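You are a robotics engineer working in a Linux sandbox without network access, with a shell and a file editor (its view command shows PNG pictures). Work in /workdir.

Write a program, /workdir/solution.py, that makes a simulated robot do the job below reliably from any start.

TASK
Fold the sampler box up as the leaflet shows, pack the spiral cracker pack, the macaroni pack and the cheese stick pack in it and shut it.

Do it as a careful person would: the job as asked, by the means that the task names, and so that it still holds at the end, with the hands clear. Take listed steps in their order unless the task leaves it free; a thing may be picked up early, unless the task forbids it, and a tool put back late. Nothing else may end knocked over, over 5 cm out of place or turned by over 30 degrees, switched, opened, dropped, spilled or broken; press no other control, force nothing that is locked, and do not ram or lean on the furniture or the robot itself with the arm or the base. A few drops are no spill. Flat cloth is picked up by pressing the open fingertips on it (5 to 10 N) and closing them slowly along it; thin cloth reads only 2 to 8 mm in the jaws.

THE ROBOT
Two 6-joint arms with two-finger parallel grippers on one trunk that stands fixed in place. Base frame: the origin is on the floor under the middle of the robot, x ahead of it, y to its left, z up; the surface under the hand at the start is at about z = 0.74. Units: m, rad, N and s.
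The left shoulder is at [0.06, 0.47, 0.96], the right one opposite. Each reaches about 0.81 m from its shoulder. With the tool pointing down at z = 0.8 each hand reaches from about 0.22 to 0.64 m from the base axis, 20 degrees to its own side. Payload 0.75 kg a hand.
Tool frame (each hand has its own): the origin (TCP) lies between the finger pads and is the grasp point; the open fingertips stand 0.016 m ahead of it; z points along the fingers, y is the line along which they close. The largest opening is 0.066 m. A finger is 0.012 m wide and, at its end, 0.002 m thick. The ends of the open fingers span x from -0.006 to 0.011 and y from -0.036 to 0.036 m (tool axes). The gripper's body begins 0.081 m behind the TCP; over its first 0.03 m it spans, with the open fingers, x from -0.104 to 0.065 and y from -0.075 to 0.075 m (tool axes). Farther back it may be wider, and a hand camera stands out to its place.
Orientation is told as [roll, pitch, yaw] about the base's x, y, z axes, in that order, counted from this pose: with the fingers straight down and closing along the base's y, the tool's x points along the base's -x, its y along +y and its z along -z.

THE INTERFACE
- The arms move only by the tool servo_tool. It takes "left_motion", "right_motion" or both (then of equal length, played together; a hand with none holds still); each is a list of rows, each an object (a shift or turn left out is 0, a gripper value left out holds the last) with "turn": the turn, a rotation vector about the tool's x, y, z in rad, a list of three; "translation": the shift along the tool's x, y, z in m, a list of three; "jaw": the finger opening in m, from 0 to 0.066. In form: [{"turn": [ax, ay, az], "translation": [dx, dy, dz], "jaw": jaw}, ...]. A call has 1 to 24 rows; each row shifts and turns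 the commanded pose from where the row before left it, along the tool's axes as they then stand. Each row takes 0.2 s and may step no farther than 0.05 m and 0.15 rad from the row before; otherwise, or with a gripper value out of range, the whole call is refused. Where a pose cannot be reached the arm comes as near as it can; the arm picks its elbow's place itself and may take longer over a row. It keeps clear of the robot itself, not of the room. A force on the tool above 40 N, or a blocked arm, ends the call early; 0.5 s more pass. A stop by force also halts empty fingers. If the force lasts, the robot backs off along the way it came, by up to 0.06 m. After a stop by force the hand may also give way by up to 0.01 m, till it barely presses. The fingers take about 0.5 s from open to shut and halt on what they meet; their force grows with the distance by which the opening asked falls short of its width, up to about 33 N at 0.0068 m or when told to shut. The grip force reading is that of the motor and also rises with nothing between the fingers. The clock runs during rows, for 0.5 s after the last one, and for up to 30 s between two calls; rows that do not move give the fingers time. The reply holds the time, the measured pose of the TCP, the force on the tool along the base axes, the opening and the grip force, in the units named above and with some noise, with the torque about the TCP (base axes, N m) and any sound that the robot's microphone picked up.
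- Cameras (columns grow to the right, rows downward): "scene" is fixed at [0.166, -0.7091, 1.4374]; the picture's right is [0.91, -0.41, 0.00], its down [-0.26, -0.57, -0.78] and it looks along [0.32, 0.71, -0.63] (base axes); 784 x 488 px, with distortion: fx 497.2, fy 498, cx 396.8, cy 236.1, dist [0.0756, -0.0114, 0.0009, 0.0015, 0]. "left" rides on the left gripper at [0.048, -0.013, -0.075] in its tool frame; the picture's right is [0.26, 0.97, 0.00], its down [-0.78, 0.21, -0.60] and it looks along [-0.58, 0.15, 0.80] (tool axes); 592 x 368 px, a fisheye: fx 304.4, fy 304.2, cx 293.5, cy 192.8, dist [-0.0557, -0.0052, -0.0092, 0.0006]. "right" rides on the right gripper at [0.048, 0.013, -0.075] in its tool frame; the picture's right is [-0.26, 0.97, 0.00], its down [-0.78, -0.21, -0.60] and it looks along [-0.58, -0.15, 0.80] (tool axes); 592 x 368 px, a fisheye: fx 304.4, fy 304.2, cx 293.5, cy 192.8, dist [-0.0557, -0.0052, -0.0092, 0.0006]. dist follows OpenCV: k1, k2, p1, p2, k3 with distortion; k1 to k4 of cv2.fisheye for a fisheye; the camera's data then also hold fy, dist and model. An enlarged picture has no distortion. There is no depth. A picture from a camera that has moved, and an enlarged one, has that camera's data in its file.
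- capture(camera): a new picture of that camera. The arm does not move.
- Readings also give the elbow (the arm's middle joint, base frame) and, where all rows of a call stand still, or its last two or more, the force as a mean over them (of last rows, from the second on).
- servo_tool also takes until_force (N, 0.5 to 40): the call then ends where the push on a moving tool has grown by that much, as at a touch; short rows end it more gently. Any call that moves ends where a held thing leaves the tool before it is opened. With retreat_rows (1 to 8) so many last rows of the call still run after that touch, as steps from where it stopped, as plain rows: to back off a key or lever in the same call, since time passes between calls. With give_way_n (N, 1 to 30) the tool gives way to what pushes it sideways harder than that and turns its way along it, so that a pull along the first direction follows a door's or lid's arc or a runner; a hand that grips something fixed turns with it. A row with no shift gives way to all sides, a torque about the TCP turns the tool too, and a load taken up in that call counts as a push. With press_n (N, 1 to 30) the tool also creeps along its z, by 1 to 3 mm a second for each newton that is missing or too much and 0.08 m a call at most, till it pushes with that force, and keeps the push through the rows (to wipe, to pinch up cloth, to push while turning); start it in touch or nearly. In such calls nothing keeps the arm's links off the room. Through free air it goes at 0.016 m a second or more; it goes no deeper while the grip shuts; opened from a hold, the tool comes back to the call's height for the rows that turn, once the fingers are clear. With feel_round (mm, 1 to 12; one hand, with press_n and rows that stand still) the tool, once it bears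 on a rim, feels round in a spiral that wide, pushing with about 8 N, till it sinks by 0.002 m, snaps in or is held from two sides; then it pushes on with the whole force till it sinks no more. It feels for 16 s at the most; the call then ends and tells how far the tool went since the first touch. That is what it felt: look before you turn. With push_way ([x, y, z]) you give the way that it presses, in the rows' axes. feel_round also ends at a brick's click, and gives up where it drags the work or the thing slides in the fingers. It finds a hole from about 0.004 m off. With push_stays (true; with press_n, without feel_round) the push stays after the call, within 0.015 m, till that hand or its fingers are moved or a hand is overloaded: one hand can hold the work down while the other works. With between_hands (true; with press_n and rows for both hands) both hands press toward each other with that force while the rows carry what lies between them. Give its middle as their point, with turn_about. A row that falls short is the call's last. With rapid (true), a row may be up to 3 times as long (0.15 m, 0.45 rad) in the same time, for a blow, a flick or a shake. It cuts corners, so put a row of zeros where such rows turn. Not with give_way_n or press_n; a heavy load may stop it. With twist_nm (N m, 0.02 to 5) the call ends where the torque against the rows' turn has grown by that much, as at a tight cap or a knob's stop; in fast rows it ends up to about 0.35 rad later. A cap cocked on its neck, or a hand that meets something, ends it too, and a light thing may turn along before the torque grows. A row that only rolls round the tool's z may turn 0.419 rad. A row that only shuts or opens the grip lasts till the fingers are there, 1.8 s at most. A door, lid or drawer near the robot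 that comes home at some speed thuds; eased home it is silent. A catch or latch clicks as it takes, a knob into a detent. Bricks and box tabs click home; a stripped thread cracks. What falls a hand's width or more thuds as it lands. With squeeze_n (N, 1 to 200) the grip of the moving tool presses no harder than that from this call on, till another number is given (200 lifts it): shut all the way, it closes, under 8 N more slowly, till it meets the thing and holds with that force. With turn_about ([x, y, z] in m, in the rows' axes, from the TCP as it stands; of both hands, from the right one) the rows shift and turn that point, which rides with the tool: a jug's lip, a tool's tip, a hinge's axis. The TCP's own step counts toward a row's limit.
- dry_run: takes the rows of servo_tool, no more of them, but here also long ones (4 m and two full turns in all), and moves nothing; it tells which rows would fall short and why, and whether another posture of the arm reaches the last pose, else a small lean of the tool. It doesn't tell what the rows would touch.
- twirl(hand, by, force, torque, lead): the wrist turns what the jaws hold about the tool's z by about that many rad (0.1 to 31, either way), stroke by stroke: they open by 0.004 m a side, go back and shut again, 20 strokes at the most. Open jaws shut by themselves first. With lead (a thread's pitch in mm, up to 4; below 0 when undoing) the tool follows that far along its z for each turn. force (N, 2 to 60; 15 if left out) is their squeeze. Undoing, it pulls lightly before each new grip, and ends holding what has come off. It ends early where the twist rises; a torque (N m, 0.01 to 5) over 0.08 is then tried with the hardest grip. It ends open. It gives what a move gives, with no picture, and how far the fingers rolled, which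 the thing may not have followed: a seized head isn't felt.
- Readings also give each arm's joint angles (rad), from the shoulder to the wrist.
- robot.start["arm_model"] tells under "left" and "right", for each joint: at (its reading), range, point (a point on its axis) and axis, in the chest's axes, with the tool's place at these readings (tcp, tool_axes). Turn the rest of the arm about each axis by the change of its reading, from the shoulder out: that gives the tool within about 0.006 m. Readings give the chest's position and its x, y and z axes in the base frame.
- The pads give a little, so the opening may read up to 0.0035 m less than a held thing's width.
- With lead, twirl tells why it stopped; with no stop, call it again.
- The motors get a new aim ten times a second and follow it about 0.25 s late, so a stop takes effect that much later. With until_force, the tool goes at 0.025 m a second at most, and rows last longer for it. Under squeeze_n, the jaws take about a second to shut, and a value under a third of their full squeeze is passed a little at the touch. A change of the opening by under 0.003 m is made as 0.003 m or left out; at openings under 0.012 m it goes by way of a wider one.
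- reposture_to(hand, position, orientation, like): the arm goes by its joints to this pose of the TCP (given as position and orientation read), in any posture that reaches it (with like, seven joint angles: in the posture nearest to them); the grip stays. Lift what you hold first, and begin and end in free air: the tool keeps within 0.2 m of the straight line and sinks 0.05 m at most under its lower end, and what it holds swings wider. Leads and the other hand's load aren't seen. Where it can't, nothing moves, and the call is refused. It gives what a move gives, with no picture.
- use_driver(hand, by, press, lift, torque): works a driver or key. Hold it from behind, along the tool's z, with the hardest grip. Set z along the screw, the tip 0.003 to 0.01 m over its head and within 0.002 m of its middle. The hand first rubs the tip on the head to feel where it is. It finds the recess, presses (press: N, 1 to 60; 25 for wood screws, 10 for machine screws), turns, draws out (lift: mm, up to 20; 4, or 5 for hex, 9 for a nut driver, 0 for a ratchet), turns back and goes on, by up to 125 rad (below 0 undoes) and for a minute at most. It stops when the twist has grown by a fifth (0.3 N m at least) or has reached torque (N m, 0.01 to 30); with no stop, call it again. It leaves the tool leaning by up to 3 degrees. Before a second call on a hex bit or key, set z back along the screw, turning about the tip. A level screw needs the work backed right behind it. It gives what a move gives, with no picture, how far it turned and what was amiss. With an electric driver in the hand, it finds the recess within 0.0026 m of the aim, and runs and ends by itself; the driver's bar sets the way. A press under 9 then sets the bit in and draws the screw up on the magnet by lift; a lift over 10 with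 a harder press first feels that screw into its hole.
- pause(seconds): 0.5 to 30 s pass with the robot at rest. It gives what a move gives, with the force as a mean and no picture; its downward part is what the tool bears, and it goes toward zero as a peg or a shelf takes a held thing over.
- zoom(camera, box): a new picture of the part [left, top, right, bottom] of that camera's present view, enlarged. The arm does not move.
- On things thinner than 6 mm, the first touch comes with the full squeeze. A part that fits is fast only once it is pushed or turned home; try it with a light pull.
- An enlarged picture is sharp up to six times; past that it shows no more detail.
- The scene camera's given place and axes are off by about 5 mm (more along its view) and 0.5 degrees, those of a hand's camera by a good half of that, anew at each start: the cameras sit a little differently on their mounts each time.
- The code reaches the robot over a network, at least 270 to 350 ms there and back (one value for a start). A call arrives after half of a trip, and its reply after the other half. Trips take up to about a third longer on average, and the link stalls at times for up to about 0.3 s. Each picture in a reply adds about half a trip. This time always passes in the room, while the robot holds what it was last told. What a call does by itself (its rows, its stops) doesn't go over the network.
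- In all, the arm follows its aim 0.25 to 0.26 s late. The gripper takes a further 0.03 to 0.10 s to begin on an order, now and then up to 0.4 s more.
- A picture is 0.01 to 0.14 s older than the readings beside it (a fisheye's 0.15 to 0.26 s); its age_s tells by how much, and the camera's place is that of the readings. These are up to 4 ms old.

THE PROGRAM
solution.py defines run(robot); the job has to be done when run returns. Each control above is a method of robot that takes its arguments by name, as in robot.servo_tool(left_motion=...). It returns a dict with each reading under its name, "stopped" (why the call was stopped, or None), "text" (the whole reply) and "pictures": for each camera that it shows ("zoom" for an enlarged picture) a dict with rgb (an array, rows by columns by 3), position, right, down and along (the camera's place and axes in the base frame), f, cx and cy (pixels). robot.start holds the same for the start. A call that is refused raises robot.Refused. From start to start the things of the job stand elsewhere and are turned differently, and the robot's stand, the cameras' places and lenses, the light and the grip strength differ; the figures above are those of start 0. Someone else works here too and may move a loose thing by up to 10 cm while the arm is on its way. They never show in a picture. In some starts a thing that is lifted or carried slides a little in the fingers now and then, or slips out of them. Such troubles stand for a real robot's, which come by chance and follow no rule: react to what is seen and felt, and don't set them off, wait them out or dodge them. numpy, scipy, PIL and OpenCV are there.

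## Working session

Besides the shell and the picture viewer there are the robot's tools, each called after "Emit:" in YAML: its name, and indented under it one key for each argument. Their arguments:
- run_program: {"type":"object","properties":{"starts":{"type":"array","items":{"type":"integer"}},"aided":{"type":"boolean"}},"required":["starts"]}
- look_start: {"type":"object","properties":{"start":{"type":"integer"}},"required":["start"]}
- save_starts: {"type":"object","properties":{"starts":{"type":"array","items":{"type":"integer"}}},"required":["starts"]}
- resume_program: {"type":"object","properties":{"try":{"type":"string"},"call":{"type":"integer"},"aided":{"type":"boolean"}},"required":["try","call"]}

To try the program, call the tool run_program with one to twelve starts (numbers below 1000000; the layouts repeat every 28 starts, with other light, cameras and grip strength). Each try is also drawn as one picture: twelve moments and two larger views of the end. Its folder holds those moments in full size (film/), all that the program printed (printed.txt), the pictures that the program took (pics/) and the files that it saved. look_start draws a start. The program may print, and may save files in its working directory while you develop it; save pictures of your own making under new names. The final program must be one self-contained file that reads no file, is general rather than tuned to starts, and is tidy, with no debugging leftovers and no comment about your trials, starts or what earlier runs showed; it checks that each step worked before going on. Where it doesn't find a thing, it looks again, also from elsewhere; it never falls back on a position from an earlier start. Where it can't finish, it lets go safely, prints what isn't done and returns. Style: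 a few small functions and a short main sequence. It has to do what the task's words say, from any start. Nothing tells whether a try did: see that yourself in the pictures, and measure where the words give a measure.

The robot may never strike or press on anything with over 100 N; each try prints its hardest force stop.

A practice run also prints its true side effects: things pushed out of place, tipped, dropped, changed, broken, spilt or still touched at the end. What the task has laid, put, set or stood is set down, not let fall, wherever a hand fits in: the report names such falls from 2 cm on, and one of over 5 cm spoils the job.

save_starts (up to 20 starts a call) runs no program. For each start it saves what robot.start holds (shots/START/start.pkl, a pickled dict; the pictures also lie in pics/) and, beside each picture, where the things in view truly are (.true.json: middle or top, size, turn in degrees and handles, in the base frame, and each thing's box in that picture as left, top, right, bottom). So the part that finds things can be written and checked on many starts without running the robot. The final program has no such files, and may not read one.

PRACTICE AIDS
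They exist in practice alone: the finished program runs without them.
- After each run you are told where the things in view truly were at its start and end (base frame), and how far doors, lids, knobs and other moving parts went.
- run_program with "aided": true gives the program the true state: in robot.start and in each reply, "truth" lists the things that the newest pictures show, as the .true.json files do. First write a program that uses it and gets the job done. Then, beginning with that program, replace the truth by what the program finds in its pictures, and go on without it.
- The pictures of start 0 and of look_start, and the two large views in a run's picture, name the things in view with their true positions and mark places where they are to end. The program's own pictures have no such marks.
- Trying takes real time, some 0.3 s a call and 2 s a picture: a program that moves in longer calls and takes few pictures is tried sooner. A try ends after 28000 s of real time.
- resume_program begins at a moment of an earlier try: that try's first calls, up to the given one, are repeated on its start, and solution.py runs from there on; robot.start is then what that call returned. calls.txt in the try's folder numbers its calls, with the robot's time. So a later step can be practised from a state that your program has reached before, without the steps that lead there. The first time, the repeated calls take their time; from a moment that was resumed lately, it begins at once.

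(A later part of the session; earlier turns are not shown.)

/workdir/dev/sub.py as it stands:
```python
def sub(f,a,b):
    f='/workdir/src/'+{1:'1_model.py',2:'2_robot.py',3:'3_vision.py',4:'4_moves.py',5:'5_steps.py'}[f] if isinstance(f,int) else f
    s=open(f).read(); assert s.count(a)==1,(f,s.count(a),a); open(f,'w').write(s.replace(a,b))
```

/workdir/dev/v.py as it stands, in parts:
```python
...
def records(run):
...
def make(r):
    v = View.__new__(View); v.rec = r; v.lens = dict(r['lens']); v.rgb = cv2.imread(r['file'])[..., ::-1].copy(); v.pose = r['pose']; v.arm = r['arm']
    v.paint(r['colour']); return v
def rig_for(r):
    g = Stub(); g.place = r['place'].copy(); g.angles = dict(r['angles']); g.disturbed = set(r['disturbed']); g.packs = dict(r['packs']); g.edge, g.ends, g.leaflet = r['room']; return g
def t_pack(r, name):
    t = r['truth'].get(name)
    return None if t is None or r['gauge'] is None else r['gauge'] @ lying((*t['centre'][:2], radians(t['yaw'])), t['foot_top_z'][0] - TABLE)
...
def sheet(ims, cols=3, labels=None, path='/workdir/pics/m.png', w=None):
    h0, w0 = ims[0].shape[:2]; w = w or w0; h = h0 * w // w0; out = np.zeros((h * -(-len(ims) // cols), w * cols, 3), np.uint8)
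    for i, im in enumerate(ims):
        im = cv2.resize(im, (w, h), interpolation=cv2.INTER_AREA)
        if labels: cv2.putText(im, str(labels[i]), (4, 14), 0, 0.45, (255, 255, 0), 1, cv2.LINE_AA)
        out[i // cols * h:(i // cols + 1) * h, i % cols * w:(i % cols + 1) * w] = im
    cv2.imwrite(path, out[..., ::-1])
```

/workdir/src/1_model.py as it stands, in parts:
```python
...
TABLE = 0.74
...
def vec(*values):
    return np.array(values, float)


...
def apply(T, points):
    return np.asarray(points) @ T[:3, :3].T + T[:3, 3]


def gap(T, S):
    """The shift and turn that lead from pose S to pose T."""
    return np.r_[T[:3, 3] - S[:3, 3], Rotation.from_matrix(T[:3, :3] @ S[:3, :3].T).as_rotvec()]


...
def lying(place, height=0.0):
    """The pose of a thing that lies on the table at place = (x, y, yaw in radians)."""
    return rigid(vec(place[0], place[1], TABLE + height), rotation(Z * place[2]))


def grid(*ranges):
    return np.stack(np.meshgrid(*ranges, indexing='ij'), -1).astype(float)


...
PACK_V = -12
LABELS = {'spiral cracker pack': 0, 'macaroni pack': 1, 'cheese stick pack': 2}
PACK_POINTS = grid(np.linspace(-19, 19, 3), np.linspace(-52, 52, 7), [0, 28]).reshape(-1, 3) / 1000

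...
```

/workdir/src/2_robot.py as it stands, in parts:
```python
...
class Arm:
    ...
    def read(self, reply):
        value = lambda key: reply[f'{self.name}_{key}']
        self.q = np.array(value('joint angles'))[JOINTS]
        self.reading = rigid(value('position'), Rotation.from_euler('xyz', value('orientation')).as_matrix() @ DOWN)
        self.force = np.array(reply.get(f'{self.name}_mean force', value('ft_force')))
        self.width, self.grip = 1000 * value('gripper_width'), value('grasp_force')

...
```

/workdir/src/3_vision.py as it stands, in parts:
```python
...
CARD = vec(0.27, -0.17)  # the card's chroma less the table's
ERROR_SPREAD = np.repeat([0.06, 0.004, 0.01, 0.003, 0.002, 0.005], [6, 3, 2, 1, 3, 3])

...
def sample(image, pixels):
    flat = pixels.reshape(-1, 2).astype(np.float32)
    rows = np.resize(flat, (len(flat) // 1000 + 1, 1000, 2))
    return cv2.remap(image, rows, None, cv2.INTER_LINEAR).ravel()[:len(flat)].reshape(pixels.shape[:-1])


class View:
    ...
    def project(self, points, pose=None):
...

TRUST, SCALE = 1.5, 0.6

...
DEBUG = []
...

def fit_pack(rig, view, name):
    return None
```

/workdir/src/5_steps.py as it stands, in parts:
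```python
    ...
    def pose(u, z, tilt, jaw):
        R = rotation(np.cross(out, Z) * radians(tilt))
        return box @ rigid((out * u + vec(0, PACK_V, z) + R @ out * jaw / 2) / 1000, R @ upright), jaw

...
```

View /workdir/pics/m.png

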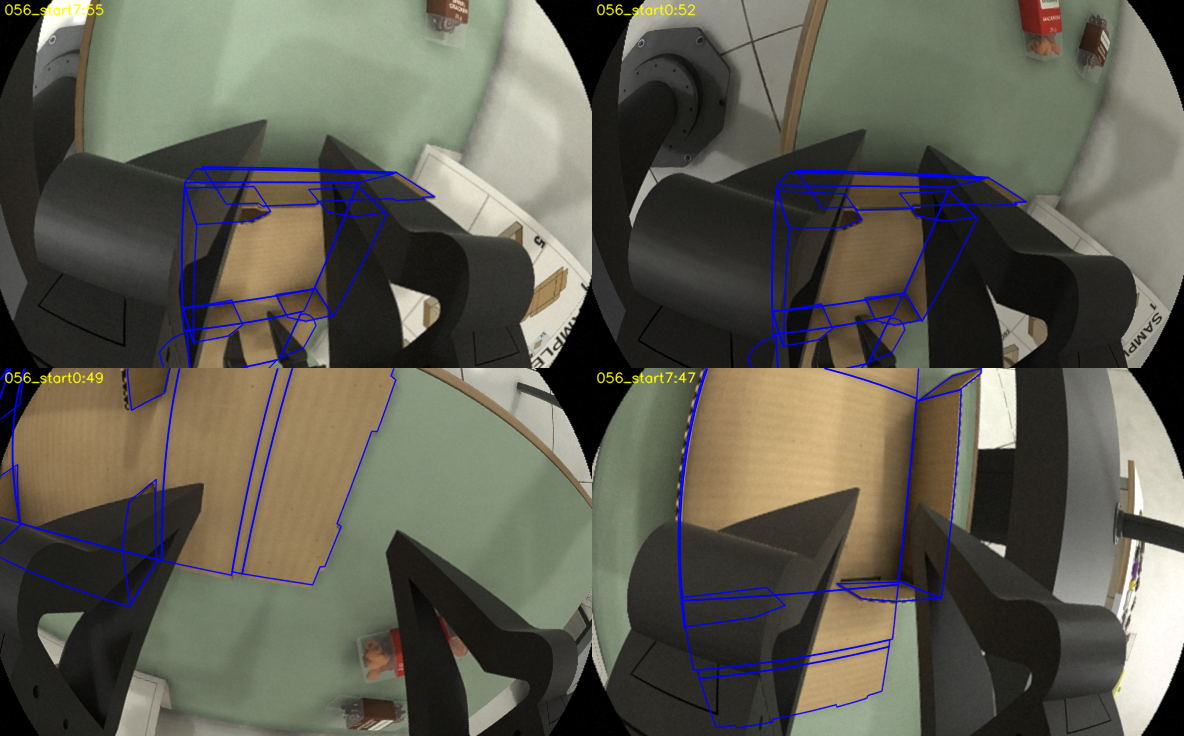

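```bash
cd /workdir && python3 - <<'E'
import sys,re; sys.path.insert(0,'dev')
from sub import sub
s=open('src/3_vision.py').read()
s=s[:s.index('def fit_pack')]+'''def label_templates(size):
    """Templates, in cells of that many millimetres, for a label's coloured band and for its white patch."""
    u, v = np.abs(grid(*[np.arange(-30, 31, size)] * 2) - (0, 12.5)).transpose(2, 0, 1)
    along = np.abs(np.arange(-30, 31, size))
    patch, band, ends = (u < 16.5) & (v < 8.5), (u < 19) & (along < 24), (u < 19) & (along > 24)
    return [(plus / plus.sum() - 0.5 * minus / minus.sum()).astype(np.float32)
            for plus, minus in ((band & ~patch, patch | ends), (patch, (u < 22) & ~patch))]


def fit_pack(rig, view, name):
    """The pose of a pack, by the label on its top, or None if the view does not show it."""
    colour, slack = LABELS[name]
    band = (norm(view.tint - colour, axis=2) < slack) & (view.bright > 0.12)
    patch = (norm(view.tint - WHITE, axis=2) < 0.15) & (view.bright > 0.8)
    place = view.pose[:3, 3] * (1, 1, 0)
    for size, reach, turns in ((3, 300, np.arange(0, 360, 10)), (1, 40, np.arange(-9, 10, 1.5))):
        cells, best = grid(*[np.arange(-reach, reach + 1, size) / 1000] * 2, [0])[:, :, 0], []
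        for yaw in place[2] + radians(turns):
            points = apply(lying((*place[:2], yaw), 0.028), cells)
            pixels = view.project(points)
            scores = [cv2.filter2D(sample(mask.astype(np.float32), pixels), -1, template, borderType=0)
                      for mask, template in zip((band, patch), label_templates(size))]
            score = (np.minimum(*scores) + sum(scores)) / 3 * (np.abs(points[..., 0] - rig.edge - 0.22) < 0.22)
            best.append((score.max(), *points.reshape(-1, 3)[score.argmax(), :2], yaw))
        score, *place = max(best)
    DEBUG[:] = score, lying(place)
    return lying(place) if score > 0.4 else None


'''
open('src/3_vision.py','w').write(s)
sub(1,"LABELS = {'spiral cracker pack': 0, 'macaroni pack': 1, 'cheese stick pack': 2}\n","""LABELS = {  # each label's chroma less the table's, and how far it may be off
    'spiral cracker pack': ((0.5, -0.12), 0.16),
    'macaroni pack': ((1.15, -0.05), 0.42),
    'cheese stick pack': ((0.3, -1.25), 0.5),
}
""")
sub(3,"ERROR_SPREAD =","WHITE = vec(0.1, 0.08)\nERROR_SPREAD =")
sub(3,"TRUST, SCALE = 1.5, 0.6","TRUST, SCALE = 0.8, 0.7")
E
cat > dev/t19.py <<'E'
import sys,time; sys.path.insert(0,'/workdir/dev')
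import v; from v import *
for run in sys.argv[1:]:
    for r in records(run):
        if r['gauge'] is None or not('pick_up' in r['who'] or 'find_pack' in r['who'] or 'carry' in r['who'] or r['i']%6==0): continue
        view=make(r); g=rig_for(r); o=[]; t=time.time()
        for name in LABELS:
            fit_pack(g,view,name); s,T=v.DEBUG; S=t_pack(r,name)
            e=None if S is None else gap(inv(S)@T,np.eye(4))
            if e is not None and norm(e[:2])<0.03: o.append(f"{name[:3]} {s:.2f} [{e[0]*1000:.0f} {e[1]*1000:.0f} {np.degrees(e[5]):.0f}]")
            elif s>0.2: o.append(f"{name[:3]} {s:.2f} FALSE{'' if S is not None else '?'}")
            elif S is not None and norm(S[:3,3]-view.pose[:3,3])<0.33: o.append(f'{name[:3]} missed')
        if o: print(run[-1],r['i'],r['who'].split('<')[1][:8],' | '.join(o))
print(time.time()-t)
E
python3 dev/t19.py 056_start0 056_start7 061
```

```text
0 22 find_pac spi 0.68 [1 0 -3] | mac 0.83 [0 -1 0] | che 0.31 FALSE
0 24 inspect spi 0.48 FALSE | mac 0.29 FALSE | che 0.29 FALSE
0 30 break_in spi 0.56 FALSE | mac 0.29 FALSE | che 0.29 FALSE
0 36 break_in spi 0.29 FALSE | mac 0.29 FALSE? | che 0.29 FALSE
0 42 inspect spi 0.39 FALSE | mac 0.50 [15 -23 -132] | che 0.29 FALSE
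0 48 inspect spi 0.30 FALSE | mac 0.30 FALSE? | che 0.30 FALSE
0 54 inspect spi 0.29 FALSE | mac 0.29 FALSE? | che 0.46 FALSE
0 60 roll_fro spi 0.63 FALSE | mac 0.76 [-0 -1 -3] | che 0.30 FALSE
7 22 find_pac spi 0.65 [0 -2 -1] | mac 0.79 [2 -0 -0] | che 0.31 FALSE
7 23 set_asid spi 0.58 FALSE | mac 0.31 FALSE | che 0.89 [1 -1 0]
7 24 find_pac spi 0.31 FALSE | mac 0.31 FALSE | che 0.85 [-1 -1 -1]
7 25 set_asid spi 0.71 [-0 0 -0] | mac 0.32 FALSE | che 0.32 FALSE
7 26 find_pac spi 0.66 [-1 -1 -1] | mac 0.79 [2 -2 -0] | che 0.31 FALSE
7 30 break_in spi 0.30 FALSE | mac 0.30 FALSE | che 0.30 FALSE
7 36 break_in spi 0.28 FALSE | mac 0.28 FALSE | che 0.28 FALSE
7 42 break_in spi 0.29 FALSE | mac 0.29 FALSE | che 0.29 FALSE
7 48 fold_ear spi 0.32 FALSE | mac 0.32 FALSE | che 0.32 FALSE
7 54 break_in spi 0.42 FALSE | mac 0.72 FALSE | che 0.30 FALSE
1 0 roll_fro spi 0.36 FALSE | mac 0.29 FALSE | che 0.29 FALSE
1 6 drag spi 0.29 FALSE | mac 0.29 FALSE | che 0.38 FALSE
1 12 break_in spi 0.32 FALSE | mac 0.32 FALSE | che 0.53 [-10 6 -36]
1 18 break_in spi 0.29 FALSE | mac 0.29 FALSE | che 0.29 FALSE
1 21 find_pac spi 0.70 [0 -0 -1] | mac 0.30 FALSE | che 0.30 FALSE
1 22 put_in spi 0.73 [4 -2 1] | mac 0.68 [3 -3 6] | che 0.31 FALSE
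1 24 find_pac spi 0.70 [-1 0 1] | mac 0.71 [-5 -1 -4] | che 0.32 FALSE
1 25 find_pac spi 0.68 FALSE | mac 0.82 [-0 -1 -1] | che 0.31 FALSE
1 26 put_in spi 0.67 FALSE | mac 0.85 [1 -2 -0] | che 0.29 FALSE
1 28 find_pac spi 0.69 [1 0 0] | mac 0.81 [-0 0 1] | che 0.32 FALSE
1 29 find_pac spi 0.31 FALSE | mac 0.31 FALSE | che 0.84 [1 -0 0]
1 30 put_in spi 0.39 FALSE | mac 0.32 FALSE | che 0.89 [2 -0 1]
1 32 find_pac spi 0.69 [0 -0 0] | mac 0.82 [-0 -1 1] | che 0.87 [0 1 0]
1 36 inspect spi 0.30 FALSE | mac 0.30 FALSE | che 0.30 FALSE
0.6561026573181152
```

```bash
cd /workdir && python3 - <<'E'
import sys; sys.path.insert(0,'dev')
from sub import sub
sub(3,"(np.minimum(*scores) + sum(scores)) / 3 *","np.sqrt(np.maximum(scores, 0).prod(0)) *")
import v; from v import *
ims=[]
for run,i,n in (('061',25,0),('056_start0',30,0),('056_start7',54,1),('056_start7',23,0),('056_start0',24,0),('056_start0',60,0)):
    r=records(run)[i]; view=make(r); g=rig_for(r); fit_pack(g,view,list(LABELS)[n]); s,T=v.DEBUG; im=view.rgb.copy()
    p=view.project(apply(T,np.array([(-19,-52,28),(19,-52,28),(19,52,28),(-19,52,28)])/1000)); cv2.polylines(im,[p.astype(np.int32)],True,(0,255,255)); ims.append(im); print(s,T[:2,3],t_pack(r,list(LABELS)[n])[:2,3])
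sheet(ims,3,w=500)
E
```

```text
0.7107264 [0.49 0.35] [0.46 0.02]
0.5928711 [0.61 0.35] [0.64 0.35]
0.72372335 [0.39 0.33] [0.37 0.37]
0.60572714 [ 0.44 -0.64] [0.48 0.29]
0.51293707 [0.53 0.28] [0.64 0.35]
0.65453273 [0.48 0.37] [0.64 0.35]
```

View /workdir/pics/m.png

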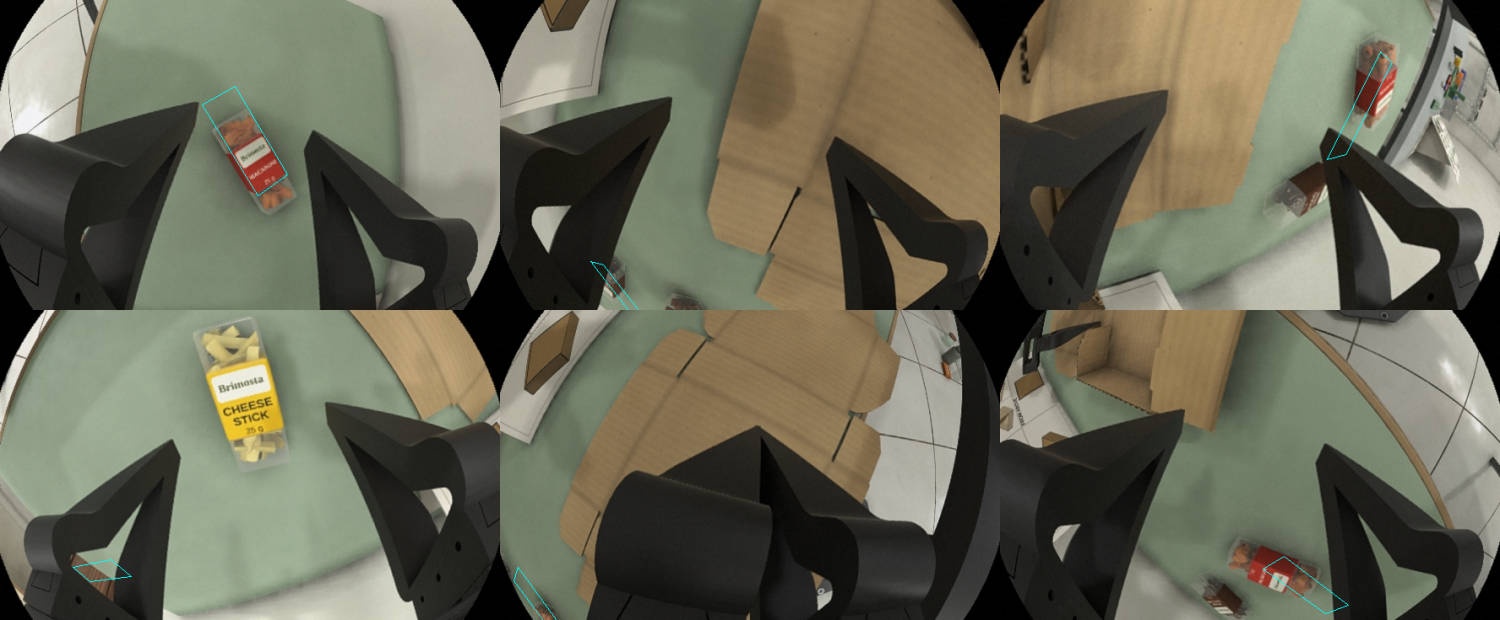

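```bash
cd /workdir && python3 - <<'E'
import sys; sys.path.insert(0,'dev')
s=open('src/3_vision.py').read()
s=s[:s.index('def label_templates')]+'''def label_templates(size):
    """Templates, in cells of that many millimetres, for a label's band, its white patch and its surroundings."""
    u, v = np.meshgrid(*[np.arange(-36, 37, size)] * 2, indexing='ij')
    top = np.abs(u) < 19
    band, patch = top & (np.abs(v) < 24), (np.abs(u) < 16.5) & (np.abs(v - 12.5) < 8.5)
    share = lambda mask: mask.astype(np.float32) / mask.sum()
    return share(band & ~patch) - share(patch | top & ~band) / 2, share(patch) - share(top & ~patch) / 2, share(top)


def fit_pack(rig, view, name):
    """The pose of a pack, by the label on its top, or None if the view does not show it."""
    colour, slack = LABELS[name]
    band = (norm(view.tint - colour, axis=2) < slack) & (view.bright > 0.12)
    patch = (norm(view.tint - WHITE, axis=2) < 0.15) & (view.bright > 0.8)
    masks = np.float32([band, patch, (norm(view.tint, axis=2) > 0.85) & ~band])
    eye = view.pose[:3, 3]
    place = (*eye[:2], 0)
    for size, reach, turns in ((3, 300, np.arange(0, 360, 10)), (1, 45, np.arange(-9, 10, 1.5))):
        cells, best = grid(*[np.arange(-reach, reach + 1, size) / 1000] * 2, [0])[:, :, 0], []
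        for yaw in place[2] + radians(turns):
            points = apply(lying((*place[:2], yaw), 0.028), cells)
            pixels = view.project(points)
            coloured, white, foreign = (cv2.filter2D(sample(mask, pixels), -1, template, borderType=0).clip(0)
                                        for mask, template in zip(masks, label_templates(size)))
            steep = norm(points - eye, axis=2) < 1.6 * (eye[2] - TABLE - 0.028)
            score = (np.sqrt(coloured * white) - 2 * foreign) * steep * (np.abs(points[..., 0] - rig.edge - 0.22) < 0.22)
            best.append((score.max(), *points.reshape(-1, 3)[score.argmax(), :2], yaw))
        score, *place = max(best)
    DEBUG[:] = score, lying(place)
    return lying(place) if score > 0.5 else None


'''
open('src/3_vision.py','w').write(s)
E
sed -i "s/r\['i'\]%6==0/r['i']%3==0/" dev/t19.py; python3 dev/t19.py 056_start0 056_start7 061
```

```text
0 22 find_pac spi 0.71 [1 0 -3] | mac 0.84 [0 -1 0]
0 24 inspect spi 0.22 FALSE
0 30 break_in mac missed
0 45 fold_ear che missed
0 51 break_in mac missed
0 57 roll_fro mac 0.69 [-0 0 -1]
0 60 roll_fro spi 0.28 FALSE | mac 0.38 FALSE
7 22 find_pac spi 0.67 [0 -2 -1] | mac 0.81 [2 -0 -0]
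7 23 set_asid che 0.90 [1 -1 0]
7 24 find_pac che 0.86 [-1 -1 -1]
7 25 set_asid spi 0.73 [-0 0 -0] | mac missed
7 26 find_pac spi 0.69 [-1 -1 -1] | mac 0.81 [2 -2 -0]
7 30 break_in spi missed
7 36 break_in spi missed
7 48 fold_ear che missed
7 54 break_in spi missed | mac missed
1 0 roll_fro spi 0.33 FALSE | mac missed
1 3 break_in che missed
1 9 inspect spi 0.28 FALSE
1 12 break_in che missed
1 18 break_in che missed
1 21 find_pac spi 0.73 [-0 -0 -4] | mac 0.11 [5 1 -6]
1 22 put_in spi 0.74 [4 -2 -0] | mac 0.72 [3 -3 6]
1 24 find_pac spi 0.74 [-1 0 1] | mac 0.48 FALSE
1 25 find_pac spi 0.61 FALSE | mac 0.83 [0 -1 0]
1 26 put_in spi 0.49 FALSE | mac 0.86 [1 -2 -0]
1 27 inspect spi 0.76 [-1 -1 0] | mac 0.84 [-2 -1 2]
1 28 find_pac spi 0.73 [1 0 0] | mac 0.82 [-0 0 0]
1 29 find_pac che 0.85 [1 -0 0]
1 30 put_in che 0.90 [2 -0 1]
1 32 find_pac spi 0.73 [0 -0 0] | mac 0.84 [-0 0 1] | che 0.88 [0 1 0]
1 33 inspect spi 0.42 FALSE | mac 0.77 [3 5 -0] | che 0.74 [-0 -4 2]
1 36 inspect spi missed | mac missed | che missed
1.0198566913604736
```

```bash
cd /workdir && python3 - <<'E'
import sys; sys.path.insert(0,'dev')
from sub import sub
sub(3,"u, v = np.meshgrid(*[np.arange(-36, 37, size)] * 2, indexing='ij')\n    top = np.abs(u) < 19\n","u, v = np.meshgrid(np.arange(-18, 19, size), np.arange(-51, 52, size), indexing='ij')\n")
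sub(3,"top & (np.abs(v) < 24), (np.abs(u)","np.abs(v) < 24, (np.abs(u)")
sub(3,"    share = lambda mask","    near = np.abs(v) < 33\n    share = lambda mask")
sub(3,"share(patch | top & ~band) / 2, share(patch) - share(top & ~patch) / 2, share(top)","share(patch | near & ~band) / 2, share(patch) - share(near & ~patch) / 2, share(~band)")
sub(3,"(1, 45, np","(1, 60, np")
sub(3,"> 0.85) & ~band","> 0.8) & ~band")
E
python3 dev/t19.py 056_start0 056_start7 061 | sed -E 's/ \| ... missed//g' | grep -v "missed$"
```

```text
0 22 find_pac spi 0.71 [1 0 -3] | mac 0.84 [0 -1 0]
0 24 inspect spi 0.22 FALSE
0 57 roll_fro mac 0.69 [-0 0 -1]
0 60 roll_fro spi 0.29 FALSE | mac 0.40 FALSE
7 22 find_pac spi 0.68 [0 -3 -1] | mac 0.81 [2 -0 -0]
7 23 set_asid che 0.90 [1 -1 0]
7 24 find_pac che 0.86 [-1 -1 -1]
7 25 set_asid spi 0.74 [-0 0 -0]
7 26 find_pac spi 0.70 [-1 -1 -1] | mac 0.81 [2 -2 -0]
1 0 roll_fro spi 0.34 FALSE
1 9 inspect spi 0.28 FALSE
1 21 find_pac spi 0.73 [0 -0 -1] | mac 0.11 [5 1 -6]
1 22 put_in spi 0.75 [4 -2 -0] | mac 0.72 [2 -3 3]
1 24 find_pac spi 0.74 [-1 0 1] | mac 0.49 FALSE
1 25 find_pac spi 0.50 FALSE | mac 0.83 [-0 -1 -1]
1 26 put_in spi 0.48 FALSE | mac 0.86 [1 -2 -0]
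1 27 inspect spi 0.76 [-1 -1 0] | mac 0.84 [-2 -1 2]
1 28 find_pac spi 0.73 [1 0 0] | mac 0.82 [-0 0 1]
1 29 find_pac che 0.85 [1 -0 0]
1 30 put_in che 0.90 [2 -0 1]
1 32 find_pac spi 0.73 [0 -0 0] | mac 0.84 [-0 0 1] | che 0.88 [0 1 0]
1 33 inspect spi 0.23 FALSE | mac 0.76 [3 5 -0] | che 0.74 [-1 -4 0]
1.087951421737671
```

```bash
cd /workdir && python3 - <<'E'
import sys; sys.path.insert(0,'dev')
from sub import sub
sub(1,"""# each label's chroma less the table's, and how far it may be off
    'spiral cracker pack': ((0.5, -0.12), 0.16),
    'macaroni pack': ((1.15, -0.05), 0.42),
    'cheese stick pack': ((0.3, -1.25), 0.5),""","""# each label's chroma less the table's, how far it may be off, and how bright it may be
    'spiral cracker pack': ((0.5, -0.12), 0.16, 0.6),
    'macaroni pack': ((1.15, -0.05), 0.42, 0.8),
    'cheese stick pack': ((0.3, -1.25), 0.5, 2.5),""")
sub(3,"colour, slack = LABELS","colour, slack, brightest = LABELS")
sub(3,"& (view.bright > 0.12)","& (0.12 < view.bright) & (view.bright < brightest)")
sub(3,"- 2 * foreign","- 3 * foreign")
E
python3 dev/t19.py 056_start0 056_start7 061 | sed -E 's/ \| ... missed//g' | grep -v "missed$"
```

```text
0 22 find_pac spi 0.71 [1 0 -3] | mac 0.84 [0 -1 0]
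0 57 roll_fro mac 0.69 [-0 0 -1]
0 60 roll_fro spi 0.28 FALSE | mac 0.40 FALSE
7 22 find_pac spi 0.66 [0 -3 -1] | mac 0.81 [2 -0 -0]
7 23 set_asid che 0.90 [1 -1 0]
7 24 find_pac che 0.86 [-1 -1 -1]
7 25 set_asid spi 0.74 [-0 0 -0]
7 26 find_pac spi 0.68 [-2 -1 -3] | mac 0.81 [2 -2 -0]
1 0 roll_fro spi 0.32 FALSE
1 9 inspect spi 0.23 FALSE
1 21 find_pac spi 0.73 [0 -0 -1] | mac 0.11 [5 1 -6]
1 22 put_in spi 0.75 [4 -2 -0] | mac 0.72 [2 -3 3]
1 24 find_pac spi 0.72 [-1 0 1] | mac 0.49 FALSE
1 25 find_pac mac 0.83 [-0 -1 -1]
1 26 put_in spi 0.25 FALSE | mac 0.86 [1 -2 -0]
1 27 inspect spi 0.76 [-1 -1 0] | mac 0.84 [-2 -1 2]
1 28 find_pac spi 0.72 [1 0 0] | mac 0.82 [-0 0 1]
1 29 find_pac che 0.85 [1 -0 0]
1 30 put_in che 0.90 [2 -0 1]
1 32 find_pac spi 0.73 [0 -0 0] | mac 0.84 [-0 0 1] | che 0.88 [0 1 0]
1 33 inspect spi 0.19 [-16 16 -27] | mac 0.76 [3 5 -0] | che 0.74 [-1 -4 0]
1.0645008087158203
```

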